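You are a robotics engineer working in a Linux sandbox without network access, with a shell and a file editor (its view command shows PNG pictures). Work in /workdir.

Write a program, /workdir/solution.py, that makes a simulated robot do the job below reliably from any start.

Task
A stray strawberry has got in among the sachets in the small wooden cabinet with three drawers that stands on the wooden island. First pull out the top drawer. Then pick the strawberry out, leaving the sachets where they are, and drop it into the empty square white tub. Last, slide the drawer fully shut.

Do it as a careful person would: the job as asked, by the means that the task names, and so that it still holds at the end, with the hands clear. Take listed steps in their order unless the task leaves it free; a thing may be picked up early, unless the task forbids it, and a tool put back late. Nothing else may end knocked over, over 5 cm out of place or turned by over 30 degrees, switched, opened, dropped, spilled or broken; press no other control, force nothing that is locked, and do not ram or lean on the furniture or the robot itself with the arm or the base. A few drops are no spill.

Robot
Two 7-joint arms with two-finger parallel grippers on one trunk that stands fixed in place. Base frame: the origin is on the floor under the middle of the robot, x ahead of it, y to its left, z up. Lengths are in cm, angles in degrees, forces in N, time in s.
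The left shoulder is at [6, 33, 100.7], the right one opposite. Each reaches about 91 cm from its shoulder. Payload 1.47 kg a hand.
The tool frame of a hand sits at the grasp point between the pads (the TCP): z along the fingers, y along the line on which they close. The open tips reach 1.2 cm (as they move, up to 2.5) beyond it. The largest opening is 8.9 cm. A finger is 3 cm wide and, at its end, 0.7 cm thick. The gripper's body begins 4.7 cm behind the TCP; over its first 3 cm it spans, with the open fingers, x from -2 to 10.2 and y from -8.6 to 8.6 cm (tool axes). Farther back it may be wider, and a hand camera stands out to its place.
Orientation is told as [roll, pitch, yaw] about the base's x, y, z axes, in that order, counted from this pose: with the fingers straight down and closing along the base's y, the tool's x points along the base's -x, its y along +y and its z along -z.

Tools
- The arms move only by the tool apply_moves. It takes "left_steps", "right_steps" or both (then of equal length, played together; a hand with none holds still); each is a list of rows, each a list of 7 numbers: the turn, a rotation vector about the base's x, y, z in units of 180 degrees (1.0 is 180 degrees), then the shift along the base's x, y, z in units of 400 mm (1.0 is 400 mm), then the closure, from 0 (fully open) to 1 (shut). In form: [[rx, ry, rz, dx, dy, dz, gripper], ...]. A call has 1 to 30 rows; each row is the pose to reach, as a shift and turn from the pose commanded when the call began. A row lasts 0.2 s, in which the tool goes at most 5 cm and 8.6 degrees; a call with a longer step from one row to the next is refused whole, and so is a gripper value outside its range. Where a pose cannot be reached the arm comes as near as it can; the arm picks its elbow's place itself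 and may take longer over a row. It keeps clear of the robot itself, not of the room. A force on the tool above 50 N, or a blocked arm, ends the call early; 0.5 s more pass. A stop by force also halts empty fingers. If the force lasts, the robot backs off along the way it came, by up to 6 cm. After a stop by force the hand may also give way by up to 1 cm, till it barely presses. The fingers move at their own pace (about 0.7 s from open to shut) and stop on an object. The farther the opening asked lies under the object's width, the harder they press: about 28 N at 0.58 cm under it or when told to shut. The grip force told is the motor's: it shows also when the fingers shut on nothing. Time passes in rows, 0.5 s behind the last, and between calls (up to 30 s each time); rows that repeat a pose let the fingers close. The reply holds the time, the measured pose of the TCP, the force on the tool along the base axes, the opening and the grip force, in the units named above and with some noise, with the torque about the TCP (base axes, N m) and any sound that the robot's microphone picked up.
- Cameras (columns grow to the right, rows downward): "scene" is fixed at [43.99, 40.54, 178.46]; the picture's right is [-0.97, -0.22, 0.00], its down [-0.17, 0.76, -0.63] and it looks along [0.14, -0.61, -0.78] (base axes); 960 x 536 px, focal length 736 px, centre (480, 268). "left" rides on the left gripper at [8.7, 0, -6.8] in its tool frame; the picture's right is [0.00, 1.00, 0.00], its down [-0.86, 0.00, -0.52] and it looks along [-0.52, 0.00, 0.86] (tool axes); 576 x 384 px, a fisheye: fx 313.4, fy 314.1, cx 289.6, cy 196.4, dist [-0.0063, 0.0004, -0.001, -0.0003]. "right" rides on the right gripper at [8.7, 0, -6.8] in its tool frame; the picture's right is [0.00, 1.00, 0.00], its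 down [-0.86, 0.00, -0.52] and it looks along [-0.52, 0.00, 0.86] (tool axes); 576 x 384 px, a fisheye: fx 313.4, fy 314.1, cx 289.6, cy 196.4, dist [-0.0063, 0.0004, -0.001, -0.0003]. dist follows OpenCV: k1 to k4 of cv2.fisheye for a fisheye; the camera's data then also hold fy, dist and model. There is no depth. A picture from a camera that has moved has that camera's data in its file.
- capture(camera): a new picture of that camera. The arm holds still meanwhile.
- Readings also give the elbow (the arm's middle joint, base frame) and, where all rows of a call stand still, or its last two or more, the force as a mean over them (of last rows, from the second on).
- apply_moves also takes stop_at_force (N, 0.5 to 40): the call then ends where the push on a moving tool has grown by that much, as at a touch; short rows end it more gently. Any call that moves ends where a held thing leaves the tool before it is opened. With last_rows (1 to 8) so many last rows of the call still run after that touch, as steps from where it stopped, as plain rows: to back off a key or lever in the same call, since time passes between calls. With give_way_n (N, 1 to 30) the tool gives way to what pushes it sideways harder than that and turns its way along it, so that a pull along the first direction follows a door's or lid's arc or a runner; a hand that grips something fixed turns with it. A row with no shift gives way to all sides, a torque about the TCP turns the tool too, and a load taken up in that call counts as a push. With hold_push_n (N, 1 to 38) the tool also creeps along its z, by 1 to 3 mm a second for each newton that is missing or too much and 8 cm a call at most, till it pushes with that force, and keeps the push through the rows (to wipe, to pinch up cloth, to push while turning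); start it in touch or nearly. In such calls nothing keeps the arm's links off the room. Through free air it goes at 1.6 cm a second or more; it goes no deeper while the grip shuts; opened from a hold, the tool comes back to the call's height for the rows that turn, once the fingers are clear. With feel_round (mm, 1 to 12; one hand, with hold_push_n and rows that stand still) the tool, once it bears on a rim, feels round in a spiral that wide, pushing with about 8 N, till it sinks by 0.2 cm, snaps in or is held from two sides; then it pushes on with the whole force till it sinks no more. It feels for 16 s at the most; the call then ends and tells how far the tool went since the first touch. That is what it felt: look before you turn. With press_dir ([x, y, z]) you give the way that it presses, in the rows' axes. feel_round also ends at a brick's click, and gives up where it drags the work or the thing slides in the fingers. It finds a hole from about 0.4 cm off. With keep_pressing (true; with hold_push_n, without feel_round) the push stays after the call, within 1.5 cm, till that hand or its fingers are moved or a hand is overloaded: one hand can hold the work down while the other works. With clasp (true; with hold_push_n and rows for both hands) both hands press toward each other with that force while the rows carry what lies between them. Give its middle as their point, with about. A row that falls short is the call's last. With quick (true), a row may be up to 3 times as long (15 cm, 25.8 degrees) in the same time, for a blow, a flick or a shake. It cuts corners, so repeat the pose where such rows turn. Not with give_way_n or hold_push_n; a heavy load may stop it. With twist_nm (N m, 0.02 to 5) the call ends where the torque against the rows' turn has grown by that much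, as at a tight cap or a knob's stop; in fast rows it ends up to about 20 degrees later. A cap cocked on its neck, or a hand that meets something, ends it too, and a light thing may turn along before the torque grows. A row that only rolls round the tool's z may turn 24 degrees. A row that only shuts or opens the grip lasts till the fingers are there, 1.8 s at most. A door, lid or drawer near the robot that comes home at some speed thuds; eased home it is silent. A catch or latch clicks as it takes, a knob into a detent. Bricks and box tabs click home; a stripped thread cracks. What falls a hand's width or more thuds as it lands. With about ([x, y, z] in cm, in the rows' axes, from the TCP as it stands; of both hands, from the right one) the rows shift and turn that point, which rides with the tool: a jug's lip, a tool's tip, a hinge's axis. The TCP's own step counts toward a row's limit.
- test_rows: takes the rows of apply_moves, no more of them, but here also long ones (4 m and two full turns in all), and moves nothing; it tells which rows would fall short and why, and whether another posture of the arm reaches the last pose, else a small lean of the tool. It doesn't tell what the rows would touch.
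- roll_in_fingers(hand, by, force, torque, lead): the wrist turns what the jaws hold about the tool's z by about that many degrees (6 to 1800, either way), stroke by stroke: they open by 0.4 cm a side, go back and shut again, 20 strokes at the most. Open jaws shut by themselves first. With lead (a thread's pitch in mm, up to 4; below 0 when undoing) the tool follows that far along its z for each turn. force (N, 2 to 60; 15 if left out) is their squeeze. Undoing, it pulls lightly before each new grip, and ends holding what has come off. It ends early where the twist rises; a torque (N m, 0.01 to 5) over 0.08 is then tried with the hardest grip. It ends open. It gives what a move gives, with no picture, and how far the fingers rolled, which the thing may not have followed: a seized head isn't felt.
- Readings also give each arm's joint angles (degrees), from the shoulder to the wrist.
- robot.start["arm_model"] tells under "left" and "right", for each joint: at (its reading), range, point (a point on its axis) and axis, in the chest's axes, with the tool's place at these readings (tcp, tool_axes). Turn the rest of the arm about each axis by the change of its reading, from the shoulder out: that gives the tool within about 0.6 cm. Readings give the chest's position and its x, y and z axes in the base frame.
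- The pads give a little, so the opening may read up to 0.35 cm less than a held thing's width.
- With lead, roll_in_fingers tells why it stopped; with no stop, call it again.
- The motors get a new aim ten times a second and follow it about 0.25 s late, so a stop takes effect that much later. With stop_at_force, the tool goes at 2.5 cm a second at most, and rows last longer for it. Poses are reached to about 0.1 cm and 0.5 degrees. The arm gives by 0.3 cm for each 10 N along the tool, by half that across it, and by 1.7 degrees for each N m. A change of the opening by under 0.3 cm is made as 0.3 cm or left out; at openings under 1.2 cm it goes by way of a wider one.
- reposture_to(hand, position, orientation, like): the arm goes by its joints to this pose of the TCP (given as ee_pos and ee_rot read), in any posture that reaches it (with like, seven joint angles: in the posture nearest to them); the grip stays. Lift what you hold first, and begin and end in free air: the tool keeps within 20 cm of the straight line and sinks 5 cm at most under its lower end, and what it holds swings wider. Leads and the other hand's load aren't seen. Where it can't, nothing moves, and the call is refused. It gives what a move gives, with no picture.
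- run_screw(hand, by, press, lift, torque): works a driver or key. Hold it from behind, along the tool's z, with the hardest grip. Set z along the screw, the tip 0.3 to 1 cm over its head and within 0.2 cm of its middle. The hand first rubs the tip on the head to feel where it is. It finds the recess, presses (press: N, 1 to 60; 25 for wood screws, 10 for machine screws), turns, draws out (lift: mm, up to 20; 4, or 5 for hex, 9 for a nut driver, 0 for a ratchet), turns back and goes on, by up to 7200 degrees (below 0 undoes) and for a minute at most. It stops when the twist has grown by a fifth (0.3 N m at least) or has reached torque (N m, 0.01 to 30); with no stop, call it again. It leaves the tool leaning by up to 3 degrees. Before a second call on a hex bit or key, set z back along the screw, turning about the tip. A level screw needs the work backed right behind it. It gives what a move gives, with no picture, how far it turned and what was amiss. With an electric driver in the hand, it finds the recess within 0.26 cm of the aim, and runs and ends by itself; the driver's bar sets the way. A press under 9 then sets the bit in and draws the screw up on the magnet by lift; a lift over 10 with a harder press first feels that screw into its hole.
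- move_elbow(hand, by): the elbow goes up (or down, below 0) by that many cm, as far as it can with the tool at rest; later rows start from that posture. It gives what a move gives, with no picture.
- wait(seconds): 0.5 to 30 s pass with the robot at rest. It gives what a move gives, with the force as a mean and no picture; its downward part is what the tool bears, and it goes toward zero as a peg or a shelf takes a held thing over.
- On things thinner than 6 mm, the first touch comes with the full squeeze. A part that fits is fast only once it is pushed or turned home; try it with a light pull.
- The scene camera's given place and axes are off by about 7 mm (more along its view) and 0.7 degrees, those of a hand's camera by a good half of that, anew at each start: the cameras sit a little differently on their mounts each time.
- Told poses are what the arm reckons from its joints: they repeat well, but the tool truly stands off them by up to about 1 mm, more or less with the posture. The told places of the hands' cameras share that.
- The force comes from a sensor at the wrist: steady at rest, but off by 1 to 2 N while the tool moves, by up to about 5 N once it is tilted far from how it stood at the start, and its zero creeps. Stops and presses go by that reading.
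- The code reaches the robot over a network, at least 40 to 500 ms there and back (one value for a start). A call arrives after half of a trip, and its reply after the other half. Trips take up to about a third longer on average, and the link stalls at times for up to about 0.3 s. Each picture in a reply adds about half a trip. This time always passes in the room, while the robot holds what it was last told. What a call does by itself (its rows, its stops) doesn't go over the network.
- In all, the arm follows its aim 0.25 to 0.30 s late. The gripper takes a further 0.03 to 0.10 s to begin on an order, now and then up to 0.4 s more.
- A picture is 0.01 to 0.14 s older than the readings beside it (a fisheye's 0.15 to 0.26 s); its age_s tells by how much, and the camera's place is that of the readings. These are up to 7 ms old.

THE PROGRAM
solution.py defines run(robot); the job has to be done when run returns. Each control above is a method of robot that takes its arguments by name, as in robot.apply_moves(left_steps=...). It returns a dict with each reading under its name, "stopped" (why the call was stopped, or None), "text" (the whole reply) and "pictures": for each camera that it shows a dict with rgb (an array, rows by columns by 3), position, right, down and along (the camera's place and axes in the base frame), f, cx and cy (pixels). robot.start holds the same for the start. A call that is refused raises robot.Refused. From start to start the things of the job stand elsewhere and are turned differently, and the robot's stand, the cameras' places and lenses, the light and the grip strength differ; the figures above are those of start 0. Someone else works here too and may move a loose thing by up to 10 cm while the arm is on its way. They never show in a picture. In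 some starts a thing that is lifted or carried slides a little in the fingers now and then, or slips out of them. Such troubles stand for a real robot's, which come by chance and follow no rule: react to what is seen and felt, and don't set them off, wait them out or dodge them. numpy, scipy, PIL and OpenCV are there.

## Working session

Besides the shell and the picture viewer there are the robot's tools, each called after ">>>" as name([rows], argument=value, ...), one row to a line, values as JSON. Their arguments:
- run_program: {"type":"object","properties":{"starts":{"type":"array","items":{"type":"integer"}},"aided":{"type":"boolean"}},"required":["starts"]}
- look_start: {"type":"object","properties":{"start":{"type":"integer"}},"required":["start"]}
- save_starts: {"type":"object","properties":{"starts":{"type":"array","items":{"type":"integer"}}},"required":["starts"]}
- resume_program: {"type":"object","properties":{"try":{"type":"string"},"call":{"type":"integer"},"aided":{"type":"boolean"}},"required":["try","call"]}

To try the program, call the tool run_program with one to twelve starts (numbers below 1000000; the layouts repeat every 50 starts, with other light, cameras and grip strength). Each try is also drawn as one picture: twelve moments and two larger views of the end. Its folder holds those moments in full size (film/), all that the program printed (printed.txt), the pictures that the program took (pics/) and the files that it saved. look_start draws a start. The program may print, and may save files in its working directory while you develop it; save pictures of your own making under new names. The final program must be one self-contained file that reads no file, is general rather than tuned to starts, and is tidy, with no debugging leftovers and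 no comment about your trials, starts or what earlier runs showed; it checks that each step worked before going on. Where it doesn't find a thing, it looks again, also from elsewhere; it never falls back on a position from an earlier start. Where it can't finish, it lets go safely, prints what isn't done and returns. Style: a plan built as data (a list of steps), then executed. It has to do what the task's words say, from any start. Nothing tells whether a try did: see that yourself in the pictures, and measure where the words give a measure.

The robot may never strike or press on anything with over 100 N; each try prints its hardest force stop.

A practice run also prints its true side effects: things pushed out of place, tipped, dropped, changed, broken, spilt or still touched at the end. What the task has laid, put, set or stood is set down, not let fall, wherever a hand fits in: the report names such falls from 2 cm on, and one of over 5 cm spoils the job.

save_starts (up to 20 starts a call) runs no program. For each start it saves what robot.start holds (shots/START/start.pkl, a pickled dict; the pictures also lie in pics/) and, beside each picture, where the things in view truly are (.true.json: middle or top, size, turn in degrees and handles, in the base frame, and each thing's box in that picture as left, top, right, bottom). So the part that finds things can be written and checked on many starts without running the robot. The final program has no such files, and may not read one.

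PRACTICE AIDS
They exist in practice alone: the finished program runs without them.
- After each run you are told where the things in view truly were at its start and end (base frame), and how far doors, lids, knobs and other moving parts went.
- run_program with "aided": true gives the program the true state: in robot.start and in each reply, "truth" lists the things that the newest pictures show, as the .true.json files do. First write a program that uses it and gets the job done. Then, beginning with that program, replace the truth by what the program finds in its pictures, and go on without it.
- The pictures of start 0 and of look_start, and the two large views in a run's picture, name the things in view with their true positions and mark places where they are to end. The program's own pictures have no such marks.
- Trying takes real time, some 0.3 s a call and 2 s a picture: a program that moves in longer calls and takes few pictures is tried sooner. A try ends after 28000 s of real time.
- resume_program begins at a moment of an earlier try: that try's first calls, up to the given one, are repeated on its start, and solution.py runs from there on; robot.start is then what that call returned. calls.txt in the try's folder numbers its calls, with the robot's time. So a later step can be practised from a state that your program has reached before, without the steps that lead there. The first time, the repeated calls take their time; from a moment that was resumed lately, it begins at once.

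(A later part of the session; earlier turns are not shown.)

```bash
cd /workdir/work; cat src/e_job.py src/z_dev.py
```

```text
# ---------------------------------------------------------------- the job

Approach = namedtuple("Approach", "entry target")


class Berry(namedtuple("Berry", "place position silhouette", defaults=(None, None))):
    """Where the strawberry is, and the second moments of its silhouette when it was last seen."""

    def width(self, direction):
        return float(np.clip(4 * np.sqrt(direction @ self.silhouette @ direction), *BERRY_WIDTHS))

    def yaw(self):
        """The bearing of its long axis, which lies level."""
        ray, _, longest = np.linalg.eigh(self.silhouette)[1].T
        return bearing(longest * ray[2] - ray * longest[2])


class Job:
    """What is known of the scene, and the actions and checks that the plan is made of."""

    HANDLE_OPENING = 4.0
    BERRY_OPENING = 4.6
    SQUEEZE = 0.48
    GIVE_WAY = 2.0
    GENTLE_GRIP = 1.5
    FREE_AIR = 1.5

    def __init__(self, robot):
        self.robot = robot
        self.arms = [Arm(robot, side) for side in ("left", "right")]
        self.arm = None
        self.world = World()
        self.cabinet, self.tub = self.world.cabinet, self.world.tub
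        self.cabinet_home = None
        self.drawn_nearer = 0.0
        self.other_reds = []
        self.lost_over = None
        self.berry = Berry("drawer")
        self.grasp = None
        self.way_out = None
        self.pushed_home = False

    # -------- moving

    def shape(self, opening, spacing):
        """The hand's surface, with the strawberry if it holds it."""
        points = hand_shape(opening, spacing)
        if self.holds_berry():
            ball = unit(grid(*[[-1, -0.4, 0.4, 1]] * 3)) * (BERRY_RADIUS + 0.15)
            points = np.vstack([points, ball + self.berry.position])
        return points

    def clearance(self, poses, shape, handle=True):
        """How far the hand stays from the cabinet, the tub and the island at each pose."""
        result = []
        for batch in np.array_split(poses, len(poses) // 100 + 1):
            points = shape @ tool_axes(batch).transpose(0, 2, 1) + batch[:, None, :3]
            gaps = [points[..., 2] - ISLAND_TOP]
            if self.cabinet in self.world.found:
                gaps.append(box_distance(self.cabinet.local(points), self.cabinet.boxes(handle)))
            if self.tub in self.world.found:
                gaps.append(self.tub.distance(points))
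            result.append(np.min(gaps, (0, 2)))
        return np.concatenate(result)

    def routes(self, goal):
        """Ways through free air from the hand's pose to the goal, the shortest first."""
        arm, shape = self.arm, self.shape(max(self.arm.opening, self.arm.asked_opening), 1.2)

        def room(poses):
            return np.minimum(self.clearance(poses, shape), arm.spare_reach(poses) + 1.0)

        out = -self.cabinet.inward
        aside = np.cross(UP, out)
        ends = [arm.pose, goal]
        nodes = np.array(ends + [
            np.r_[end[:3] + shift, attitude[3:]] for end in ends for attitude in ends + [sum(ends) / 2]
            for shift in (5 * UP, 13 * UP, -8 * tool_axes(end)[:, 2], 8 * out, 16 * out,
                          10 * out + 6 * UP, 12 * aside, -12 * aside)])
        rooms = np.minimum(room(nodes), self.FREE_AIR)
        vias = [k for k in range(2, len(nodes)) if rooms[k] >= self.FREE_AIR]
        lengths = sweep(nodes[:, None], nodes) + 3.0
        ways = [(0, *via, 1) for count in range(3) for via in itertools.permutations(vias, count)]
        ways.sort(key=lambda way: lengths[way[:-1], way[1:]].sum())

        @functools.lru_cache(None)
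        def free(a, b):
            poses = poses_between(nodes[a], nodes[b], 1.2)
            needed = np.minimum(rooms[a] + 0.2 * sweep(nodes[a], poses), rooms[b] + 0.2 * sweep(poses, nodes[b]))
            return np.all(room(poses) >= np.minimum(needed, self.FREE_AIR) - 0.25)

        for way in ways:
            if all(map(free, way[:-1], way[1:])):
                yield list(nodes[list(way[1:])])

    def try_travel(self, choices):
        """Go to the first pose of the first choice whose poses can all be reached; returns it."""
        for choice in itertools.islice(choices, 8):
            for route in itertools.islice(self.routes(choice[0]), 2):
                if self.arm.can_follow(route + list(choice[1:])):
                    for pose in route:
                        self.arm.go(pose, 1.8 if self.holds_berry() else 2.5)
                    return choice
        return None

    def travel(self, choices):
        """As try_travel, but if the arm's posture stands in the way, unwind it and try again."""
        arm = self.arm
        choices, again = itertools.tee(choices)
        choice = self.try_travel(choices)
        again = list(itertools.islice(again, 8)) if choice is None else []
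        if again:
            azimuth = arm.toward(again[0][0][:3])
            self.try_travel([np.r_[arm.shoulder + distance * heading(azimuth) + rise * UP, arm.pose[3:]]]
                            for distance, rise in grid([35, 42], [30, 20]))
            if self.hands_clear():
                arm.unwind(azimuth)
                choice = self.try_travel(again)
        if choice is None:
            raise Trouble(f"the {arm.side} hand finds no free way")
        return choice

    def approaches(self, poses, costs, entries, shape, margin, handle=True):
        """The clear and reachable ones of these poses, cheapest first, each with an entry."""
        for target in poses[np.argsort(costs)[:200]]:
            for entry in entries(target):
                line = poses_between(entry, target, 0.5)
                if self.arm.spare_reach(line).min() > 0.2 and self.clearance(line, shape, handle).min() > margin:
                    note("approach", target.round(1), "spare %.1f clear %.2f" % (self.arm.spare_reach(line).min(), self.clearance(line, shape, handle).min()))  # DEV
                    yield Approach(entry, target)
                    break

    def enter(self, approach):
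        """Feel the way from the entry to the target, ready to stop at a touch."""
        self.way_out = approach.entry
        for attempt in range(3):
            before = self.arm.force
            stopped = self.arm.move(approach.target, 0.4, stop_at_force=3.5)
            if not stopped:
                return
            if np.linalg.norm(self.arm.force - before) > 2.0:
                break
        raise Trouble(f"the hand met something: {stopped}")

    def leave(self):
        way_out, self.way_out = self.way_out, None
        if way_out is not None:
            self.arm.go(way_out, 0.8)

    def park(self, arm):
        """Hold a hand high up at the robot's side, out of the way."""
        for ahead, twist in itertools.product((18, 26), (arm.pose[5], 0.0)):
            pose = np.r_[arm.shoulder + [ahead, 8 * arm.sign, 28], 0, 0, twist]
            if arm.can_follow([pose]):
                arm.go(pose)
                return

    def choose_arm(self, source):
        """Work with the arm that reaches both this point and the tub best."""
        def strain(arm):
            rim = self.tub.point(0, 0, Tub.HEIGHT + 2)
            at_tub = arm.spare_reach(arm.poses(rim, [0, 0, 4], [50, 65, 80], arm.toward(rim), 180)).max()
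            at_source = arm.spare_reach(arm.poses(source, [0, 0, 2], 20, self.cabinet.yaw, 180))[0]
            return 100 * (at_tub < 0.5) - min(at_source, 4) - 0.1 * at_tub

        best = min(self.arms, key=strain)
        note("arms", [round(strain(a), 1) for a in self.arms])  # DEV
        if best is not self.arm:
            if self.arm is not None:
                self.stand_clear()
            self.arm = best
            self.park(next(arm for arm in self.arms if arm is not best))

    # -------- looking

    def view(self, camera, picture):
        view = View(camera, picture, np.vstack([arm.balls() for arm in self.arms]))
        self.world.adopt(view)
        dev_view(self, view, picture)  # DEV
        return view

    def look(self, camera=None):
        camera = camera or self.arm.side
        reply = self.robot.capture(camera=camera)
        dev_truth(reply)  # DEV
        return self.view(camera, reply["pictures"][camera])

    def look_at(self, point, tilt, distance, azimuth=None, roll=180):
        """Look at a point with the hand's camera, from as near this attitude as may be."""
        arm = self.arm
        azimuth = arm.toward(point) if azimuth is None else azimuth
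        changes = grid([-20, -10, 0, 10, 20, 30], [-40, -20, 0, 20, 40], [-4, 0, 6, 12, 20, 30])
        changes = changes[tilt + changes[:, 0] <= 90]
        sights = CAMERA_PLACE + np.outer(distance + changes[:, 2], CAMERA_SIGHT)
        poses = arm.poses(point, sights, tilt + changes[:, 0], azimuth + changes[:, 1], roll)
        eyes = poses[:, :3] + tool_axes(poses) @ CAMERA_PLACE
        costs = np.abs(changes) @ [1.0, 0.5, 2.0] + 0.1 * sweep(arm.pose, poses)
        for thing in self.world.found:
            costs += 100 * thing.screens(eyes, point)
        good = (arm.spare_reach(poses) > 1.5) & (self.clearance(poses, self.shape(arm.opening, 1.2)) > 2.5)
        self.travel([pose] for pose in poses[good][np.argsort(costs[good])])
        return self.look()

    def track(self, view, thing):
        """Update a thing's pose from a picture; search for it if it isn't where it was."""
        fits = self.world.follow(view, thing)
        dev_track(self, view, thing, fits)  # DEV
        if fits is False:
            views = [view] if view.camera == "scene" else [view, self.look("scene")]
            fits = self.world.find(views, thing, near=thing.pose[:2].copy())
            dev_track(self, view, thing, ("find", fits))  # DEV
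        return fits

    def search_for(self, thing):
        """Look round for a thing with the scene camera and then with each hand's camera."""
        if self.world.find([self.look("scene")], thing):
            return
        working = self.arm
        for arm in [working] if working else self.arms:
            self.arm = arm
            for azimuth in (0, -35, 35, -70, 70):
                pose = arm.poses(arm.shoulder + 42 * heading(azimuth) + 32 * UP, [0, 0, 0], 65, azimuth, 180)[0]
                with contextlib.suppress(Trouble):
                    self.travel([[pose]])
                    if self.world.find([self.look()], thing):
                        self.arm = working
                        return
            if not working:
                self.park(arm)
        self.arm = working
        raise Trouble(f"the {thing.name} is nowhere to be seen")

    def see_cabinet(self, view):
        if not self.track(view, self.cabinet):
            view = self.look_at(self.cabinet.point(-3, 0, 30), 70, 34, self.cabinet.yaw)
            if not self.track(view, self.cabinet):
                self.search_for(self.cabinet)

    def see_tub(self, view):
        if not self.track(view, self.tub):
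            view = self.look_at(self.tub.point(0, 0, Tub.HEIGHT), 70, 28)
            if not self.track(view, self.tub):
                self.search_for(self.tub)

    def berries(self, view):
        """Where the picture shows a strawberry lying, the likeliest first."""
        cabinet, tub, found = self.cabinet, self.tub, []
        tray, top = cabinet.tray(), cabinet.CARCASS
        beds = [("drawer", cabinet, Cabinet.TRAY_FLOOR, tray[:, :2]),
                ("cabinet", cabinet, top[1, 2], top[:, :2]),
                ("tub", tub, Tub.FLOOR, [-Tub.HALF + 1, Tub.HALF - 1]),
                ("island", tub, 0.0, [[-70, -70], [70, 70]])]
        for spot in view.red_spots():
            for place, thing, height, (low, high) in beds:
                distance = (thing.point(0, 0, height + BERRY_RADIUS)[2] - view.eye[2]) / spot.ray[2]
                position = view.eye + distance * spot.ray
                size = distance * spot.radius / BERRY_MEAN_RADIUS
                local = thing.local(position)[:2]
                if distance < 0 or np.any(local < low) or np.any(local > high):
                    continue
                hidden = any(other.screens(position[None] + UP, view.eye)[0] for other in (cabinet, tub))
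                if place in ("drawer", "tub"):
                    likely = 0.35 < size < 1.35
                else:
                    likely = (0.8 < size < 1.2 and spot.roundness > 0.65 and spot.fill > 0.85
                              and self.could_have_rolled_to(position))
                note("  spot", place, position.round(2), "size %.2f round %.2f fill %.2f" % (size, spot.roundness, spot.fill), "hidden" * int(hidden), "likely" * int(likely)) if likely or (0.7 < size < 1.3 and spot.fill > 0.75 and spot.roundness > 0.55) else 0  # DEV
                if likely and not hidden:
                    berry = Berry(place, position, spot.spread * distance ** 2)
                    found.append((abs(size - 1) + (place == "island"), berry))
                    break
        return [berry for _, berry in sorted(found, key=lambda pair: pair[0])]

    def could_have_rolled_to(self, position):
        """Whether this is near where the strawberry was lost, and nothing red was there before."""
        if self.lost_over is None or np.linalg.norm(position[:2] - self.lost_over[:2]) > 35:
            return False
        return all(np.linalg.norm(np.cross(position - eye, ray)) > 2.5 for eye, ray in self.other_reds)

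    def lose_berry(self):
        self.berry = Berry("lost")
        self.lost_over = np.r_[self.arm.pose[:2], ISLAND_TOP]

    def outlooks(self):
        """What to look at for the strawberry, as arguments of look_at; None is the scene camera."""
        cabinet = self.cabinet
        tray = cabinet.point(-0.5 * cabinet.travel, 0, Cabinet.TRAY_FLOOR + 1)
        floor = self.tub.point(0, 0, 3)
        in_drawer = [(tray, 35, 21, cabinet.yaw), (tray, 60, 24, cabinet.yaw)]
        in_tub = [(floor, 35, 26), (floor, 55, 30)]
        if self.berry.place == "drawer" or self.lost_over is None:
            return in_drawer + in_tub + [None]
        around = [(self.lost_over + turn(UP * cabinet.yaw) @ shift, 55, 38)
                  for shift in ([0, 0, 0], [0, 18, 0], [0, -14, 0], [-14, 0, 0])]
        if self.berry.position is not None:
            around.insert(0, (self.berry.position, 45, 24))
            return around + in_tub + in_drawer
        if self.tub.distance(self.lost_over + 5 * UP) < 6:
            return in_tub + [None] + around + in_drawer + [None]
        return [None] + in_drawer[:1] + in_tub[:1] + around + in_drawer[1:] + in_tub[1:] + [None]

    def find_berry(self):
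        """Look for the strawberry where it should be, then wherever it may have fallen."""
        for outlook in self.outlooks():
            try:
                view = self.look_at(*outlook) if outlook else self.look("scene")
            except Trouble:
                continue
            self.world.follow(view, self.cabinet)
            dev_track(self, view, self.cabinet, "")  # DEV
            if not self.drawer_out():
< truncated lines 314-362 >
...e)[0]
        self.world.doubt(cabinet, place=0.2, yaw=0.5, travel=0.2)

    def leave_handle(self):
        self.arm.set_opening(self.HANDLE_OPENING)
        self.leave()
        self.see_cabinet(self.look())
        self.drawn_nearer = self.cabinet.local(self.cabinet_home)[0]

    def pull(self, distance):
        self.take_handle(-distance)
        self.slide(-distance, 0.7, give_way_n=self.GIVE_WAY)
        self.leave_handle()

    def pull_drawer(self):
        self.see_cabinet(self.look_at(self.cabinet.point(-3, 0, 22), 70, 34, self.cabinet.yaw))
        self.pull(Cabinet.FULL_TRAVEL - self.cabinet.travel)

    def shut_drawer(self):
        """Ease the drawer home, and push the cabinet back if it was drawn nearer."""
        cabinet = self.cabinet
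        self.take_handle(cabinet.travel + max(self.drawn_nearer, 0.5))
        if cabinet.travel > 1.2:
            self.slide(cabinet.travel - 0.4, 0.7, give_way_n=self.GIVE_WAY)
        self.slide(cabinet.travel + 0.45, 0.05)
        if self.drawn_nearer > 1.0:
            self.slide(self.drawn_nearer + 0.2, 0.6, give_way_n=self.GIVE_WAY)
            self.slide(0.3, 0.1)
        self.leave_handle()
        self.pushed_home = True

    # -------- the strawberry

    def grasps(self, berry):
        """Clear poses at which the fingers lie on both sides of the strawberry, and their costs."""
        arm = self.arm
        ahead = self.cabinet.yaw if berry.place == "drawer" else arm.toward(berry.position)
        swings = [0, -7, 7, -15, 15, -30, 30, -50, 50, -70, 70, -90, 90]
        tilt, swing, roll, aside = grid(np.r_[0:30:2.5, 30:71:5], swings, [180, 0], [0, 0.4, 0.8]).T
        headroom = BERRY_RADIUS - Cabinet.SACHET_THICKNESS - 0.12
        sin, cos = np.sin(np.radians(tilt)), np.cos(np.radians(tilt))
        depth = (headroom - (FINGER_HALF_WIDTH - aside) * sin) / cos
        in_tool = np.column_stack([aside * np.cos(np.radians(roll)), 0 * tilt, fingertip(3.0) - depth])
        poses = arm.poses(berry.position, in_tool, tilt, ahead + swing, roll)[depth > 0.35]
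        askew = np.abs(wrap(4 * (ahead + swing - berry.yaw()))) / 4
        costs = aside - 3 * depth + 0.02 * np.abs(swing) + 3 * (roll == 0) + 0.1 * np.maximum(askew - 15, 0)
        costs = costs[depth > 0.35]
        clear = self.clearance(poses, self.shape(self.BERRY_OPENING, 0.4))
        costs += 5 * np.maximum(0.65 - clear, 0) + 0.4 * np.maximum(3 - arm.spare_reach(poses), 0)
        return poses[clear > 0.3], costs[clear > 0.3]

    def draw_cabinet_nearer(self, poses):
        """Pull on the open drawer just so far that the cabinet follows and these poses are in reach."""
        cabinet = self.cabinet
        rim = self.tub.place(self.tub.ring(0, Tub.HEIGHT - 5, 9)[0], self.tub.pose)
        for distance in np.arange(1.0, 14.0, 0.5):
            spare = self.arm.spare_reach(shifted(poses, -distance * cabinet.inward)).max()
            crowded = cabinet.distance(rim + distance * cabinet.inward).min() < 1.0
            if spare > (0.5 if crowded else 1.3):
                note("drag", distance, crowded)  # DEV
                self.pull(distance + Cabinet.FULL_TRAVEL - cabinet.travel)
                return
        raise Trouble("the strawberry is out of reach")

    def sighting(self, berry):
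        """The strawberry as the hand's camera sees it now, the nearest to where it was."""
        view = self.look()
        if berry.place == "drawer":
            self.world.follow(view, self.cabinet, widely=self.way_out is None)
            dev_track(self, view, self.cabinet, "")  # DEV
        return min(self.berries(view), default=None,
                   key=lambda seen: np.linalg.norm(seen.position - berry.position))

    def reach_round_berry(self):
        """Bring the open fingers to both sides of the strawberry; False if it has to be found anew."""
        berry = self.berry
        self.choose_arm(berry.position)
        arm = self.arm
        poses, costs = self.grasps(berry)
        if not len(poses):
            raise Trouble("there is no room for the fingers round the strawberry")
        reachable = arm.spare_reach(poses) > 0.25
        if not reachable.any() and berry.place == "drawer":
            self.draw_cabinet_nearer(poses)
            return False
        arm.set_opening(self.BERRY_OPENING)
        lean = heading(self.cabinet.yaw if berry.place == "drawer" else arm.toward(berry.position))[:2]

        def entries(pose):
            return [pose + np.r_[0, 0, 8.5, more * lean, 0] for more in (20, 10, 0)] + [drawn_back(pose, 9)]

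        shape = self.shape(self.BERRY_OPENING, 0.4)
        entry, target = self.travel(self.approaches(poses[reachable], costs[reachable], entries, shape, 0.29))
        seen = self.sighting(berry)
        if seen is None or np.linalg.norm(seen.position - berry.position) > 0.5:
            return False
        self.enter(Approach(entry, shifted(target, seen.position - berry.position)))
        berry, seen = seen, self.sighting(seen)
        if seen is None or np.linalg.norm(seen.position - berry.position) > 0.7:
            self.leave()
            return False
        off_centre = (seen.position - arm.pose[:3]) @ arm.axes[:, 1]
        if abs(off_centre) > 0.15:
            arm.go(shifted(arm.pose, off_centre * arm.axes[:, 1]))
        self.berry = seen._replace(silhouette=berry.silhouette)
        return True

    def pick_berry(self):
        for attempt in range(4):
            self.find_berry()
            if self.berry_in_tub():
                return
            if self.reach_round_berry():
                break
        else:
            raise Trouble("the strawberry does not stay in one place")
        arm = self.arm
        note("width %.2f yaw %.0f" % (4 * np.sqrt(arm.axes[:, 1] @ self.berry.silhouette @ arm.axes[:, 1]), self.berry.yaw()), "cab yaw %.0f" % self.cabinet.yaw)  # DEV
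        arm.set_opening(self.berry.width(arm.axes[:, 1]) - self.SQUEEZE)
        if arm.grip_force < self.GENTLE_GRIP and arm.asked_opening > BERRY_WIDTHS[0] - 0.15:
            arm.set_opening(arm.asked_opening - self.SQUEEZE)
        if arm.grip_force < self.GENTLE_GRIP:
            raise Trouble("the fingers closed on nothing")
        self.grasp = self.berry, Approach(self.way_out, arm.pose)
        self.berry = Berry("hand", (self.berry.position - arm.pose[:3]) @ arm.axes)
        self.leave()

    def put_berry_back(self):
        berry, (entry, target) = self.grasp
        self.travel([[entry]])
        self.enter(Approach(entry, shifted(target, 0.1 * UP)))
        self.arm.set_opening(self.BERRY_OPENING)
        self.berry = berry
        self.leave()

    def releases(self):
        """Approaches that end with the strawberry low over the middle of the tub."""
        arm, middle = self.arm, self.tub.point(0, 0, Tub.HEIGHT)
        tilt, swing, height, short = grid([20, 35, 50, 60, 70, 78, 85], np.arange(-60, 61, 15),
                                          np.arange(-3, 3.1, 1.5), [0, 1.3, 2.6]).T
        azimuth = arm.toward(middle) + swing
        points = middle + np.outer(height, UP) - short[:, None] * heading(azimuth)
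        poses = arm.poses(points, self.berry.position, tilt, azimuth, 180)
        shape = self.shape(self.BERRY_OPENING, 0.8)
        clear, spare = self.clearance(poses, shape), arm.spare_reach(poses)
        costs = (0.4 * height + 0.8 * short + 0.02 * np.abs(swing) + 0.02 * np.abs(tilt - 45)
                 + 3 * np.maximum(1.5 - clear, 0) + 0.4 * np.maximum(3 - spare, 0))
        good = (clear > 0.7) & (spare > 0.2)

        def entries(pose):
            return [shifted(drawn_back(pose, 8), rise * UP) for rise in (2, 0)]

        return self.approaches(poses[good], costs[good], entries, shape, 0.7)

    def reach_over_tub(self):
        """Bring the strawberry over the tub; False if the tub turns out to stand elsewhere."""
        tub = self.tub
        expected = tub.pose.copy()
        approach = self.travel(self.releases())
        self.see_tub(self.look())
        if np.abs(tub.pose - expected)[:3] @ [1, 1, 0.1] > 0.8 or sweep(self.arm.pose, approach.entry) > 1:
            return False
        self.enter(approach)
        view = self.look()
        fits = self.world.follow(view, tub)
        dev_track(self, view, tub, fits)  # DEV
        if fits is False:
            self.leave()
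        return fits is not False

    def drop_berry(self):
        self.track(self.look("scene"), self.tub)
        for attempt in range(4):
            if next(self.releases(), None) is None:
                self.put_berry_back()
                raise Trouble(f"the {self.arm.side} hand cannot reach the tub")
            if self.reach_over_tub():
                break
        else:
            raise Trouble("the tub does not stay in one place")
        self.arm.set_opening(self.BERRY_OPENING)
        self.lose_berry()
        views = [self.look()]
        self.leave()
        views.append(self.look())
        for berry in itertools.chain(*map(self.berries, views)):
            if berry.place == "tub":
                self.berry = berry
                return
        self.find_berry()

    # -------- beginning and end

    def survey(self):
        views = [self.view(camera, picture) for camera, picture in self.robot.start["pictures"].items()]
        for thing in (self.cabinet, self.tub):
            if thing not in self.world.found and not self.world.find(views, thing):
                self.search_for(thing)
            dev_track(self, views[0], thing, "found")  # DEV
        self.other_reds = [(view.eye, spot.ray) for view in views for spot in view.red_spots()]
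        self.choose_arm(self.cabinet.point(-0.6 * Cabinet.FULL_TRAVEL, 0, Cabinet.TRAY_FLOOR + BERRY_RADIUS))

    def stand_clear(self):
        arm = self.arm
        tilt, distance = grid([45, 65, 25], [32, 38]).T
        azimuth = arm.toward(arm.pose[:3])
        points = arm.shoulder + np.outer(distance, heading(azimuth)) + 28 * UP
        self.travel([pose] for pose in arm.poses(points, [0, 0, 0], tilt, azimuth, 90))

    def recover(self):
        """After trouble: note a lost strawberry, let go of all else and back out."""
        arm = self.arm
        if arm is None:
            return
        if self.berry.place == "hand" and not self.holds_berry():
            self.lose_berry()
        if not self.holds_berry():
            arm.set_opening(self.BERRY_OPENING)
        if self.way_out is None and self.clearance(arm.pose[None], self.shape(arm.opening, 1.2))[0] < 0.3:
            self.way_out = drawn_back(arm.pose, 8)
        self.leave()
        self.world.doubt(self.cabinet, place=0.5, yaw=1.0, travel=0.3)
        self.track(self.look("scene"), self.cabinet)

    def give_up(self):
        for action in (self.recover, self.put_berry_back, self.stand_clear):
            if self.arm is not None and (action != self.put_berry_back or self.holds_berry()):
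                with contextlib.suppress(Trouble, self.robot.Refused):
                    action()

    # -------- checks

    def things_found(self):
        return len(self.world.found) == 2 and self.arm is not None

    def drawer_out(self):
        return self.cabinet.travel > Cabinet.FULL_TRAVEL - 1.0 or self.berry_in_tub()

    def holds_berry(self):
        return self.berry.place == "hand" and self.arm.grip_force > 0.7

    def berry_picked(self):
        return self.holds_berry() or self.berry_in_tub()

    def berry_in_tub(self):
        return self.berry.place == "tub"

    def drawer_shut(self):
        return self.pushed_home and self.cabinet.travel < 0.2 and self.drawn_nearer < 2.5

    def hands_clear(self):
        return self.arm is not None and self.clearance(self.arm.pose[None], self.shape(FULL_OPENING, 1.2))[0] > 10


Step = namedtuple("Step", "goal act done tries")

PLAN = [
    Step("find the cabinet and the tub", Job.survey, Job.things_found, 2),
    Step("pull out the top drawer", Job.pull_drawer, Job.drawer_out, 4),
    Step("pick the strawberry out", Job.pick_berry, Job.berry_picked, 6),
    Step("drop the strawberry into the tub", Job.drop_berry, Job.berry_in_tub, 6),
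    Step("slide the drawer shut", Job.shut_drawer, Job.drawer_shut, 4),
    Step("draw the hands clear", Job.stand_clear, Job.hands_clear, 2),
]


def run(robot):
    """Keep working on the first step of the plan that is not done, or has come undone."""
    job, tried = Job(robot), Counter()
    dev_truth(robot.start)  # DEV
    while step := next((step for step in PLAN if not step.done(job)), None):
        if tried[step.goal] == step.tries:
            job.give_up()
            break
        tried[step.goal] += 1
        print("Step:", step.goal)
        try:
            step.act(job)
        except (Trouble, robot.Refused) as trouble:
            print("Trouble:", trouble)
            with contextlib.suppress(Trouble, robot.Refused):
                job.recover()
    undone = [step.goal for step in PLAN if not step.done(job)]
    print("Not done: " + "; ".join(undone) if undone else "The job is done.")


import pickle, time, traceback
DEV = dict(t=0.0, truth={}, views=[])
np.set_printoptions(suppress=True, linewidth=200)


LOG = []
_print = print


def print(*a):
    LOG.append(" ".join(map(str, a)))
    if not LOG[-1].startswith("Step"): _print(*a)


def note(*a, t=None):
    if t is not None: DEV["t"] = t
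    LOG.append(" ".join(map(str, ("[%.0f]" % DEV["t"],) + a)))


def dev_truth(reply):
    for t in reply.get("truth") or []:
        DEV["truth"][t["name"]] = t
    DEV["fresh"] = [t["name"] for t in reply.get("truth") or []]


def dev_view(job, view, picture):
    view.number = len(DEV["views"])
    pic = dict(picture); pic["rgb"] = cv2.imencode(".png", np.asarray(picture["rgb"], np.uint8))[1]
    DEV["views"].append(dict(camera=view.camera, picture=pic, balls=np.vstack([a.balls() for a in job.arms]).astype(np.float32),
                             mean=job.world.mean.copy(), cov=job.world.cov.copy(), truth=dict(DEV["truth"]), t=DEV["t"]))


def dev_track(job, view, thing, fits):
    T, err = DEV["truth"], ""
    if thing.name == "cabinet" and "sweetener drawer" in T:
        d = T["sweetener drawer"]
        err = "handle err %s travel true %s berry %s" % ((thing.handle() - d["handles"][0]).round(2), d["now"], T.get("strawberry", {}).get("centre"))
    if thing.name == "tub" and "plastic tub" in T:
        d = T["plastic tub"]
        err = "err %s" % (thing.pose[:2] - d["centre"][:2]).round(2)
    DEV["views"][view.number]["after"] = job.world.mean.copy()
    note("  see #%d" % view.number, view.camera, thing.name, fits, getattr(job.world, "last_fit", None), thing.pose.round(2), err)


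_run = run


def run(robot):
    t = time.process_time()
    try:
        _run(robot)
    except Exception:
        traceback.print_exc()
        print(traceback.format_exc())
    print("cpu", round(time.process_time() - t, 1))
    open("log.txt", "w").write("\n".join(LOG) + "\n")
    pickle.dump(DEV["views"], open("views.pkl", "wb"))
```

```bash
cd /workdir/work; sed -n 308,368p src/e_job.py
```

```text
                view = self.look_at(*outlook) if outlook else self.look("scene")
            except Trouble:
                continue
            self.world.follow(view, self.cabinet)
            dev_track(self, view, self.cabinet, "")  # DEV
            if not self.drawer_out():
                raise Trouble("the drawer is not open")
            for berry in self.berries(view):
                self.berry = berry
                return
        self.berry = Berry("lost")
        raise Trouble("the strawberry is nowhere to be seen")

    # -------- the drawer

    def handle_holds(self, stroke):
        """Ways to take the handle from which it can be moved inward by stroke."""
        arm, cabinet = self.arm, self.cabinet
        tilt, depth, roll = grid([80, 70, 88, 60], [0.8, 1.3], [90, 270]).T
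        poses = arm.poses(cabinet.handle(), np.outer(depth, UP), tilt, cabinet.yaw, roll)
        costs = np.abs(tilt - 78) + 20 * depth + 0.2 * roll
        shape = self.shape(self.HANDLE_OPENING, 0.4)
        for entry, target in self.approaches(poses, costs, lambda pose: [drawn_back(pose, 7)], shape, 0.4, False):
            yield entry, target, shifted(target, stroke * cabinet.inward), shifted(entry, stroke * cabinet.inward)

    def take_handle(self, stroke):
        arm, cabinet = self.arm, self.cabinet
        arm.set_opening(self.HANDLE_OPENING)
        for attempt in range(4):
            expected = cabinet.handle()
            entry, target = self.travel(self.handle_holds(stroke))[:2]
            self.see_cabinet(self.look())
            error = cabinet.handle() - expected
            if np.linalg.norm(error) < 0.6 and sweep(arm.pose, entry) < 1:
                self.enter(Approach(entry, shifted(target, error)))
                arm.set_opening(0.0, give_way_n=1.5)
                if not 0.35 < arm.opening < 1.4:
                    raise Trouble("the fingers missed the handle")
                self.cabinet_home = cabinet.point(self.drawn_nearer, 0, 0)
                return
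        raise Trouble("the handle does not stay in one place")

    def slide(self, distance, pace, **options):
        """Move the held handle inward, or outward if the distance is negative.

        Beyond the ends of the drawer's travel the cabinet moves along.
        """
        arm, cabinet, before = self.arm, self.cabinet, self.arm.pose[:3]
        arm.move(shifted(arm.pose, distance * cabinet.inward), pace, **options)
        self.way_out = drawn_back(arm.pose, 7)
        moved = (arm.pose[:3] - before) @ cabinet.inward
        travel = np.clip(cabinet.travel - moved, 0, Cabinet.FULL_TRAVEL)
        cabinet.pose[:2] += (moved + travel - cabinet.travel) * cabinet.inward[:2]
        cabinet.pose[4] = travel
        self.drawn_nearer = cabinet.local(self.cabinet_home)[0]
        self.world.doubt(cabinet, place=0.2, yaw=0.5, travel=0.2)

    def leave_handle(self):
        self.arm.set_opening(self.HANDLE_OPENING)
        self.leave()
        self.see_cabinet(self.look())
```

```bash
cd /workdir/work; cat src/b_vision.py
```

```text
# ---------------------------------------------------------------- pictures

Spot = namedtuple("Spot", "ray spread radius roundness fill")


class View:
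    """One picture, its camera and maps of what its pixels look like."""

    def __init__(self, camera, picture, robot_balls):
        self.camera = camera
        u, _, v = np.linalg.svd(np.column_stack([picture[k] for k in ("right", "down", "along")]))
        self.told_axes, self.told_eye = u @ v, np.array(picture["position"], float)
        self.focal = np.array([picture["f"], picture.get("fy", picture["f"])], float)
        self.centre = np.array([picture["cx"], picture["cy"]], float)
        self.fisheye = np.array(picture["dist"]) if picture.get("model") == "fisheye" else None
        self.correct(np.zeros(6))
        self.rgb = cv2.GaussianBlur(np.asarray(picture["rgb"], np.float32), (0, 0), 0.8)
        self.height, self.width = self.rgb.shape[:2]
        self._classify()
        self._mask(robot_balls)

    def _classify(self):
        r, g, b = np.moveaxis(self.rgb + 10.0, -1, 0)
        light = np.log((r + g + b) / 3)
        warmth = np.log(r / b)
        bright = (light > np.median(light)) & (r < 258)
        cast = np.clip(np.percentile(warmth[bright], 8), -0.15, 0.2) if bright.any() else 0.0
        warmth -= cast
        hue = (np.log(g / b) - cast / 2) / np.maximum(warmth, 0.05)
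        self.features = np.stack([light, warmth], -1)
        grey = ramp(np.abs(warmth), 0.42, 0.22)
        self.looks = {
            "plain": grey * ramp(np.abs(light - cv2.GaussianBlur(light, (0, 0), 2.5)), 0.2, 0.08),
            "pale": grey * ramp(light - np.median(light), -0.7, -0.3),
            "wood": ramp(warmth, 0.15, 0.3) * ramp(warmth, 1.4, 1.1) * ramp(hue, 0.42, 0.55),
            "coloured": 1 - grey,
            "red": ramp(np.log(r / g) - cast / 2, 0.45, 0.8) * ramp(hue, 0.26, 0.14),
        }

    def _mask(self, balls):
        free = np.ones((self.height, self.width), np.uint8)
        offset = balls[:, :3] - self.eye
        distance = np.linalg.norm(offset, axis=1)
        ahead = (offset @ self.axes[:, 2] > 0.4 * distance) & (distance > 2 * balls[:, 3])
        radii = self.focal[0] * balls[ahead, 3] / (offset[ahead] @ self.axes[:, 2]) + 3
        for (x, y), radius in zip(self.project(balls[ahead, :3]), radii):
            cv2.circle(free, (int(x), int(y)), int(radius), 0, -1)
        free[:3], free[-3:], free[:, :3], free[:, -3:] = 0, 0, 0, 0
        self.free = free.astype(np.float32)

    def correct(self, error):
        """Apply a mounting error: a shift and a turn in the camera's own axes."""
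        self.eye = self.told_eye + self.told_axes @ error[:3]
        self.axes = self.told_axes @ turn(error[3:])

    def _stretch(self, angle):
        return 1 + sum(k * angle ** (2 * n + 2) for n, k in enumerate(self.fisheye))

    def project(self, points):
        q = (points - self.eye) @ self.axes
        if self.fisheye is None:
            scale = 1 / np.maximum(q[..., 2], 1e-3)
        else:
            radius = np.hypot(q[..., 0], q[..., 1]) + 1e-9
            angle = np.minimum(np.arctan2(radius, q[..., 2]), 1.5)
            scale = angle * self._stretch(angle) / radius
        return q[..., :2] * scale[..., None] * self.focal + self.centre

    def rays(self, pixels):
        m = (np.asarray(pixels, float) - self.centre) / self.focal
        radius = np.linalg.norm(m, axis=-1, keepdims=True) + 1e-9
        if self.fisheye is None:
            angle = np.arctan(radius)
        else:
            angle = radius
            for _ in range(5):
                angle = radius / self._stretch(angle)
        return np.concatenate([m / radius * np.sin(angle), np.cos(angle)], -1) @ self.axes.T

    def at(self, image, pixels):
        """Values of a map at the nearest pixels."""
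        x = np.clip(pixels[..., 0] + 0.5, 0, self.width - 1).astype(int)
        y = np.clip(pixels[..., 1] + 0.5, 0, self.height - 1).astype(int)
        return image[y, x]

    def between(self, image, pixels):
        """Interpolated values of a map."""
        return map_coordinates(image, [pixels[..., 1], pixels[..., 0]], order=1, mode="nearest")

    def red_spots(self):
        """Each red patch's central ray, its rays' spread, angular radius, roundness and share of red."""
        red = self.looks["red"] > 0.5
        joined = cv2.morphologyEx(red.astype(np.uint8), cv2.MORPH_CLOSE, np.ones((3, 3), np.uint8))
        for contour in cv2.findContours(joined, cv2.RETR_EXTERNAL, cv2.CHAIN_APPROX_SIMPLE)[0]:
            if cv2.contourArea(contour) < 15:
                continue
            inside = cv2.fillConvexPoly(np.zeros_like(joined), cv2.convexHull(contour), 1) > 0
            rays = self.rays(np.argwhere(inside)[:, ::-1])
            spread = np.cov(rays.T)
            narrow, wide = 2 * np.sqrt(np.linalg.eigvalsh(spread)[1:])
            yield Spot(unit(rays.mean(0)), spread, np.sqrt(narrow * wide), narrow / wide, red[inside].mean())


# ---------------------------------------------------------------- the things and their shapes

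Outline = namedtuple("Outline", "points along inward look slides")


class Thing:
    """A rigid shape on the island. Its pose is x, y, yaw, lift and a drawer's travel."""

    def __init__(self, pose):
        self.pose = pose

    @staticmethod
    def place(points, poses):
        """Points of the shape in the base frame, for one pose or many."""
        poses = np.asarray(poses)[..., None, :]
        cos, sin = np.cos(np.radians(poses[..., 2])), np.sin(np.radians(poses[..., 2]))
        x, y, z = points[..., 0], points[..., 1], points[..., 2]
        return np.stack([poses[..., 0] + cos * x - sin * y, poses[..., 1] + sin * x + cos * y,
                         ISLAND_TOP + poses[..., 3] + z], -1)

    def point(self, x, y, z):
        return self.place(np.array([[x, y, z]], float), self.pose)[0]

    def local(self, points):
        return (points - self.point(0, 0, 0)) @ turn(UP * self.yaw)

    @property
    def yaw(self):
        return float(self.pose[2])

    def distance(self, points):
        return box_distance(self.local(points), self.boxes())

    def screens(self, points, eye):
        return screened(self.local(points), self.local(eye), self.boxes())

    def moved(self, pose):
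        return type(self)(np.array(pose, float))

    def alternatives(self):
        """Clusters of poses that it may have instead."""
        steps = np.linspace(-0.6, 0.6, 7)
        cluster = self.pose + grid(steps, steps, np.linspace(-3, 3, 5), [0], [0])
        return [cluster + shift for shift in grid([-1.4, 0, 1.4], [-1.4, 0, 1.4], [0], [0], [0])]


class Cabinet(Thing):
    """Origin under the middle of the carcass's front; x points into it, y to its left."""

    name = "cabinet"
    yaw_span = 180.0
    FULL_TRAVEL = 12.0
    PITCH = 10.62
    HANDLE = (-4.45, 0.0, 26.1)
    CARCASS = box(0, 18, -10.98, 10.98, 0, 33)
    FRONT = box(-1.7, -0.37, -10.02, 10.02, 22.08, 30.85)
    TRAY = box(-0.37, 15.4, -9.54, 9.54, 22.4, 26.58)
    TRAY_WALL = 0.5
    TRAY_FLOOR = 23.1
    SACHET_THICKNESS = 0.4

    @property
    def travel(self):
        return float(self.pose[4])

    @property
    def inward(self):
        return heading(self.yaw)

    def handle(self):
        return self.point(*self.HANDLE) - self.travel * self.inward

    def alternatives(self):
        """Also those with the drawer out by another length and the carcass or the handle in place."""
        clusters, steps = super().alternatives(), [-0.3, 0, 0.3]
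        cluster = self.pose + grid(steps, steps, [0], [0], steps)
        for change in np.linspace(0, self.FULL_TRAVEL, 15) - self.travel:
            for carcass_follows in (0, 1):
                clusters.append(cluster + change * np.r_[carcass_follows * self.inward[:2], 0, 0, 1])
        return clusters

    def fronts(self):
        return [self.FRONT - [self.travel * (k == 0), 0, self.PITCH * k] for k in range(3)]

    def tray(self):
        return self.TRAY - [self.travel, 0, 0]

    def boxes(self, top_handle=True):
        (x0, y0, z0), (x1, y1, z1) = self.tray()
        wall = self.TRAY_WALL
        tray = [box(x0, x1, y0, y1, z0, self.TRAY_FLOOR),
                box(x0, x0 + wall, y0, y1, z0, z1),
                box(x0, x1, y0, y0 + wall, z0, z1), box(x0, x1, y1 - wall, y1, z0, z1)]
        x, _, z = self.HANDLE
        bow = box(x - 0.45, self.FRONT[0, 0], -4.3, 4.3, z - 0.45, z + 0.45)
        handles = [bow - [self.travel * (k == 0), 0, self.PITCH * k] for k in range(3)]
        return [self.CARCASS] + self.fronts() + tray + handles[0 if top_handle else 1:]

    def screens(self, points, eye):
        return screened(self.local(points), self.local(eye), self.boxes()[:8])

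    def patches(self):
        """Groups of points on the faces, with their look and the share that must have it."""
        top = grid([1.5, 6, 11, 16.5], [-9.5, 0, 9.5], [33])
        fronts = grid([-1.7], [-8, -5.5, 5.5, 8], [6, 16, 24, 28.5])
        fronts[fronts[:, 2] > 22, 0] -= self.travel
        beside = grid([-1.7], [-13.5, 13.5], [10, 16, 22, 28])
        return [(top, "wood", 1.0), (fronts, "pale", 1.0), (beside, "coloured", 0.5)]

    def outline(self, eye):
        """Points on those edges that stand out as seen from the eye."""
        seen_from = self.local(eye)
        parts = [(self.CARCASS, "wood", False)]
        parts += [(front, "pale", k == 0) for k, front in enumerate(self.fronts())]
        if self.travel > 4:
            parts.append((np.minimum(self.tray(), [0, 99, 99]), "pale", True))
        rows, axes = [], np.eye(3)
        for number, (corners, look, slides) in enumerate(parts):
            for a, i, j in itertools.product(range(3), (0, 1), (0, 1)):
                b, c = (a + 1) % 3, (a + 2) % 3
                normals = [axes[b] * (2 * i - 1), axes[c] * (2 * j - 1)]
                base = axes[b] * corners[i, b] + axes[c] * corners[j, c]
                facing = [(seen_from - base) @ n > 0 for n in normals]
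                length = corners[1, a] - corners[0, a]
                lid_edge = number == 0 and (a, i, j) == (1, 1, 0) and all(facing)
                if (facing[0] == facing[1] and not lid_edge) or length < 3:
                    continue
                if number == 4 and (a, j) != (0, 1):
                    continue
                inward = -normals[1 if facing[0] else 0]
                for t in np.linspace(0.7, length - 0.7, int(length / 1.3)):
                    rows.append((base + axes[a] * (corners[0, a] + t), axes[a], inward, look, slides))
        outline = Outline(*map(np.array, zip(*rows)))
        shown = ~screened(outline.points, seen_from, [part[0] for part in parts])
        return Outline(*(column[shown] for column in outline))


class Tub(Thing):
    """Origin under its middle."""

    name = "tub"
    yaw_span = 90.0
    HALF = np.array([5.9, 6.4])
    HEIGHT = 10.0
    FLOOR = 0.5
    RIM = 0.7
    CORNER = 2.0
    TAPER = 1.15

    def boxes(self):
        (x, y), wall, top = self.HALF, self.RIM + 0.3, self.HEIGHT
        return [box(-x, x, -y, wall - y, 0, top), box(-x, x, y - wall, y, 0, top),
                box(-x, wall - x, -y, y, 0, top), box(x - wall, x, -y, y, 0, top)]

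    def ring(self, inset, height, count):
        """Points on the straight parts of a ring round the tub, and their outward normals."""
        points, normals = [], []
        for axis, sign in itertools.product((0, 1), (-1, 1)):
            reach = self.HALF[1 - axis] - self.CORNER
            for t in np.linspace(-reach, reach, count):
                normal = np.eye(3)[axis] * sign
                points.append(normal * (self.HALF[axis] - inset) + np.eye(3)[1 - axis] * t + UP * height)
                normals.append(normal)
        return np.array(points), np.array(normals)

    def patches(self):
        return [(grid([-3, 0, 3], [-3.3, 0, 3.3], [self.HEIGHT]), "plain", 1.0),
                (self.ring(2.0, self.HEIGHT, 4)[0], "plain", 0.9),
                (self.ring(0.5, self.HEIGHT, 3)[0], "pale", 0.7),
                (self.ring(-1.8, self.HEIGHT, 3)[0], "coloured", 0.5)]

    def outline(self, eye):
        seen_from = self.local(eye)
        outer, out = self.ring(0, self.HEIGHT, 9)
        inner, _ = self.ring(self.RIM, self.HEIGHT, 9)
        foot, _ = self.ring(self.TAPER, 0, 9)
        far = np.sum((seen_from - outer) * out, 1) < 0
        leaning = unit(out - UP * self.TAPER / self.HEIGHT)
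        wall_shows = np.sum((seen_from - outer) * leaning, 1) > 0
        points = np.vstack([outer[~wall_shows], inner[~far], foot[wall_shows]])
        normals = np.vstack([out[~wall_shows], out[~far], out[wall_shows]])
        inward = np.vstack([-out[~wall_shows], out[~far], np.tile(UP, (wall_shows.sum(), 1))])
        return Outline(points, np.cross(UP, normals), inward, np.full(len(points), "pale"),
                       np.zeros(len(points), bool))


# ---------------------------------------------------------------- finding and following them

Hit = namedtuple("Hit", "pose merit view")
Fit = namedtuple("Fit", "mean cov share score")


class Trace:
    """A thing's outline as one picture shows it."""

    def __init__(self, view, thing, screens):
        self.view, self.thing = view, thing
        outline = thing.outline(view.eye)
        points = thing.place(outline.points, thing.pose)
        self.total = len(points)
        shown = view.at(view.free, view.project(points)) > 0
        for other in screens:
            shown &= ~other.screens(points, view.eye)
        self.outline = outline = Outline(*(column[shown] for column in outline))
        self.count = int(shown.sum())
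        self.pixels = self.project(thing.pose)
        step = [view.project(thing.place(outline.points + 0.1 * way, thing.pose)) - self.pixels
                for way in (outline.along, outline.inward)]
        self.along = unit(step[0])
        self.inward = self.along[:, ::-1] * [-1, 1]
        self.inward *= np.where(np.sum(self.inward * step[1], 1) < 0, -1, 1)[:, None]
        self.scale = view.focal[0] / np.linalg.norm(points[shown] - view.eye, axis=1)

    def project(self, poses):
        poses = np.asarray(poses)
        slid = (poses[..., 4:] - self.thing.pose[4]) * self.outline.slides
        points = self.outline.points - slid[..., None] * [1, 0, 0]
        return self.view.project(self.thing.place(points, poses))

    def right_look(self, pixels):
        """How far the pixels (outline points along the last axis) look like the thing."""
        view = self.view
        return np.where(self.outline.look == "wood", view.at(view.looks["wood"], pixels),
                        view.at(view.looks["pale"], pixels))

    def contrast(self, poses, width):
        """For each pose, how strongly the outline's points lie on edges about that wide."""
        view, pixels, total = self.view, self.project(poses), 0.0
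        for share in (0.4, 1.0):
            step = self.inward * np.maximum(share * width * self.scale, 1.5 * share + 0.5)[:, None]
            jump = view.at(view.features, pixels + step) - view.at(view.features, pixels - step)
            total += np.tanh(np.linalg.norm(jump, axis=-1) / 0.3) * self.right_look(pixels + step)
        return total.sum(-1) / 2

    def match(self, reach):
        """The best edge within each point's reach in pixels: its place and whether it is one."""
        view = self.view
        offsets = np.arange(-np.max(reach) - 1, np.max(reach) + 1.01, 0.25)
        line = self.pixels + offsets[:, None, None] * self.inward
        band = line + np.array([-1.5, 0, 1.5])[:, None, None, None] * self.along
        profile = np.stack([view.between(view.rgb[..., k], band).mean(0) for k in range(3)], -1)
        jump = np.linalg.norm(profile[8:] - profile[:-8], axis=-1)
        level = np.maximum(profile[8:], profile[:-8]).mean(-1) + 40
        offsets, line = offsets[4:-4], line[4:-4]
        fitting = 0.25 + 0.75 * self.right_look(line + 2.5 * self.inward)
        peak = np.zeros(jump.shape, bool)
        peak[1:-1] = (jump[1:-1] >= jump[:-2]) & (jump[1:-1] > jump[2:])
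        strength = peak * fitting * np.tanh(jump / level / 0.5) * (np.abs(offsets[:, None]) <= reach)
        best = np.argmax(strength * np.exp(-0.4 * (offsets[:, None] / reach) ** 2), 0)
        each = np.arange(self.count)
        return line[best, each], strength[best, each] > 0.2


def best_of(view, thing, cluster, width, screens):
    """The pose of a cluster at which the thing's outline lies best on the picture's edges."""
    trace = Trace(view, thing.moved(cluster.mean(0)), screens)
    scores = trace.contrast(cluster, width) * (trace.count >= 12)
    return Hit(cluster[np.argmax(scores)], scores.max() / (0.6 * trace.count + 0.4 * trace.total + 1), view)


def search(view, thing, poses, screens):
    """The poses, among those given or near them, that fit the picture best, with their merits."""
    rough = np.ones(len(poses))
    for points, look, share in thing.patches():
        live = np.flatnonzero(rough > 0.2)
        image = view.looks[look] * view.free + 0.45 * (1 - view.free)
        for chunk in np.array_split(live, len(live) // 20000 + 1):
            found = view.at(image, view.project(thing.place(points, poses[chunk]))).mean(1)
            rough[chunk] *= np.minimum(found / share, 1.0) + 0.1 * found * (share < 1)
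    hits = []
    for _ in range(30):
        if rough.max() < 0.25:
            break
        pose = poses[np.argmax(rough)]
        prior = min(rough.max(), 1.0)
        rough[(np.linalg.norm(poses[:, :2] - pose[:2], axis=1) < 3.1)
              & (np.abs(wrap(poses[:, 2] - pose[2])) < 20)] = 0
        for width in (2.0, 1.2, 0.6, 0.3):
            steps = np.arange(-2, 3) * width
            cluster = pose + grid(0.5 * steps, 0.5 * steps, 3.5 * steps, [0], [0])
            pose, merit, _ = best_of(view, thing, cluster, width, screens)
        hits.append(Hit(pose, np.sqrt(prior) * merit, view))
    return hits


class World:
    """Kalman estimate of the cameras' mounting errors and of the cabinet's and the tub's poses."""

    SLOTS = {"scene": slice(0, 6), "left": slice(6, 12), "right": slice(12, 18),
             "cabinet": slice(18, 23), "tub": slice(23, 28)}

    def __init__(self):
        self.mean = np.zeros(28)
        self.cov = np.diag(np.square([0.7, 0.7, 1.0] + [0.7] * 3 + [0.4] * 12
                                     + [2, 2, 5, 0.1, 0.1] + [2, 2, 5, 0.1, 0.01]))
        self.cabinet = Cabinet(self.mean[self.SLOTS["cabinet"]])
        self.tub = Tub(self.mean[self.SLOTS["tub"]])
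        self.found = []

    def doubt(self, thing, place=0.0, yaw=0.0, travel=0.0):
        """Allow for the thing having moved by about this much."""
        slot = self.SLOTS[thing.name]
        self.cov[slot, slot] += np.diag(np.square([place, place, yaw, 0, travel]))

    def screens(self, thing):
        return [other for other in self.found if other is not thing]

    def adopt(self, view):
        view.correct(self.mean[self.SLOTS[view.camera]])

    def fit(self, view, thing, pose):
        """The estimate as it would be with the thing's outline drawn from this pose onto the edges."""
        camera, slot = self.SLOTS[view.camera], self.SLOTS[thing.name]
        mean, used = self.mean.copy(), np.r_[camera, slot]
        mean[slot] = pose
        jump = mean - self.mean
        prior = self.cov + np.outer(jump, jump)
        prior[slot, slot] += 0.01 * (jump @ jump) * np.diag([1, 1, 4, 0, 1])
        information = np.linalg.inv(prior)
        for reach in (0.7, 0.5, 0.35, 0.25, 0.16):
            view.correct(mean[camera])
            trace = Trace(view, thing.moved(mean[slot]), self.screens(thing))
            if trace.count < 12:
                return None
            pixels = np.clip(reach * trace.scale, 2.0, 25.0)
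            edges, real = trace.match(pixels)
            noise = np.hypot(1.2, 0.09 * trace.scale)

            def misfit(values):
                view.correct(values[:6])
                return np.sum((trace.project(values[6:]) - edges) * trace.inward, 1)

            for _ in range(3):
                miss = misfit(mean[used])
                slope = np.zeros((trace.count, len(mean)))
                for index, nudge in zip(used, 0.01 * np.eye(len(used))):
                    slope[:, index] = (misfit(mean[used] + nudge) - miss) / 0.01
                weight = real / (1 + (miss / (0.35 * pixels)) ** 2) / noise ** 2
                total = information + slope.T @ (weight[:, None] * slope)
                mean -= np.linalg.solve(total, slope.T @ (weight * miss) + information @ (mean - self.mean))
        good = real & (np.abs(misfit(mean[used])) < noise)
        parts = [good[trace.outline.slides], good[~trace.outline.slides]]
        share = min([good.mean()] + [part.mean() + 0.1 for part in parts if len(part) >= 15])
        if abs(pose[4] - thing.pose[4]) > 0.7 and min(part.sum() for part in parts) < 15:
            return None
        return Fit(mean, np.linalg.inv(total), share, (share - 0.5) * np.sqrt(trace.count))

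    def follow(self, view, thing, widely=True):
        """Fit the thing to the picture where it is thought to be, or widely at its alternatives too.

        True if it fits, False if it doesn't, None if too little of it would show to tell.
        """
        best = self.fit(view, thing, thing.pose)
        self.adopt(view)
        if best is None:
            return None
        self.last_fit = [round(float(best.share), 2), round(float(best.score), 1)]  # DEV
        if widely and best.share < 0.88:
            hits = [best_of(view, thing, cluster, 0.3, self.screens(thing)) for cluster in thing.alternatives()]
            hits.sort(key=lambda hit: -hit.merit)
            others = [self.fit(view, thing, hit.pose) for hit in hits[:3]]
            better = [fit for fit in others if fit and fit.score > max(best.score + 0.5, 1.7)]
            best = max(better, key=lambda fit: fit.score, default=best)
            self.last_fit += [round(float(best.share), 2), round(float(best.score), 1)]  # DEV
        fits = bool(best.share > 0.62)
        if fits:
            self.mean[:], self.cov = best.mean, best.cov
        self.adopt(view)
        return fits

    def find(self, views, thing, near=None):
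        """Search the pictures for the thing, anywhere or near a point; True if it is found."""
        centre, span, step = ([55, 0], [70, 115], 2.0) if near is None else (near, [14, 14], 1.5)
        poses = grid(*[np.arange(c - s, c + s, step) for c, s in zip(centre, span)],
                     np.arange(-thing.yaw_span, thing.yaw_span, 12.0), [thing.pose[3]], [thing.pose[4]])
        poses = poses[np.hypot(poses[:, 0], poses[:, 1]) > 30]
        if thing is self.cabinet:
            poses = poses[np.abs(wrap(poses[:, 2] - bearing(poses.T))) < 75]
        for view in views:
            self.adopt(view)
        hits = [search(view, thing, poses, self.screens(thing)) for view in views]

        def votes(hit):
            return hit.merit + sum(max((other.merit ** 2 for other in seen
                                        if np.linalg.norm(other.pose[:2] - hit.pose[:2]) < 3), default=0)
                                   for seen in hits)

        likely = sorted((hit for seen in hits for hit in seen if hit.merit > 0.42), key=votes, reverse=True)
        self.last_merits = [round(float(x), 2) for x in (likely[0].merit, votes(likely[0]), *max([(votes(h), h.merit) for seen in hits for h in seen if np.linalg.norm(h.pose[:2] - likely[0].pose[:2]) > 4], default=(0, 0)))] if likely else []  # DEV
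        for pose, _, view in likely[:3]:
            kept = self.mean.copy(), self.cov.copy()
            thing.pose[:] = pose
            self.doubt(thing, place=2.0, yaw=5.0)
            if self.follow(view, thing):
                if thing not in self.found:
                    self.found.append(thing)
                return True
            self.mean[:], self.cov = kept
        return False
```

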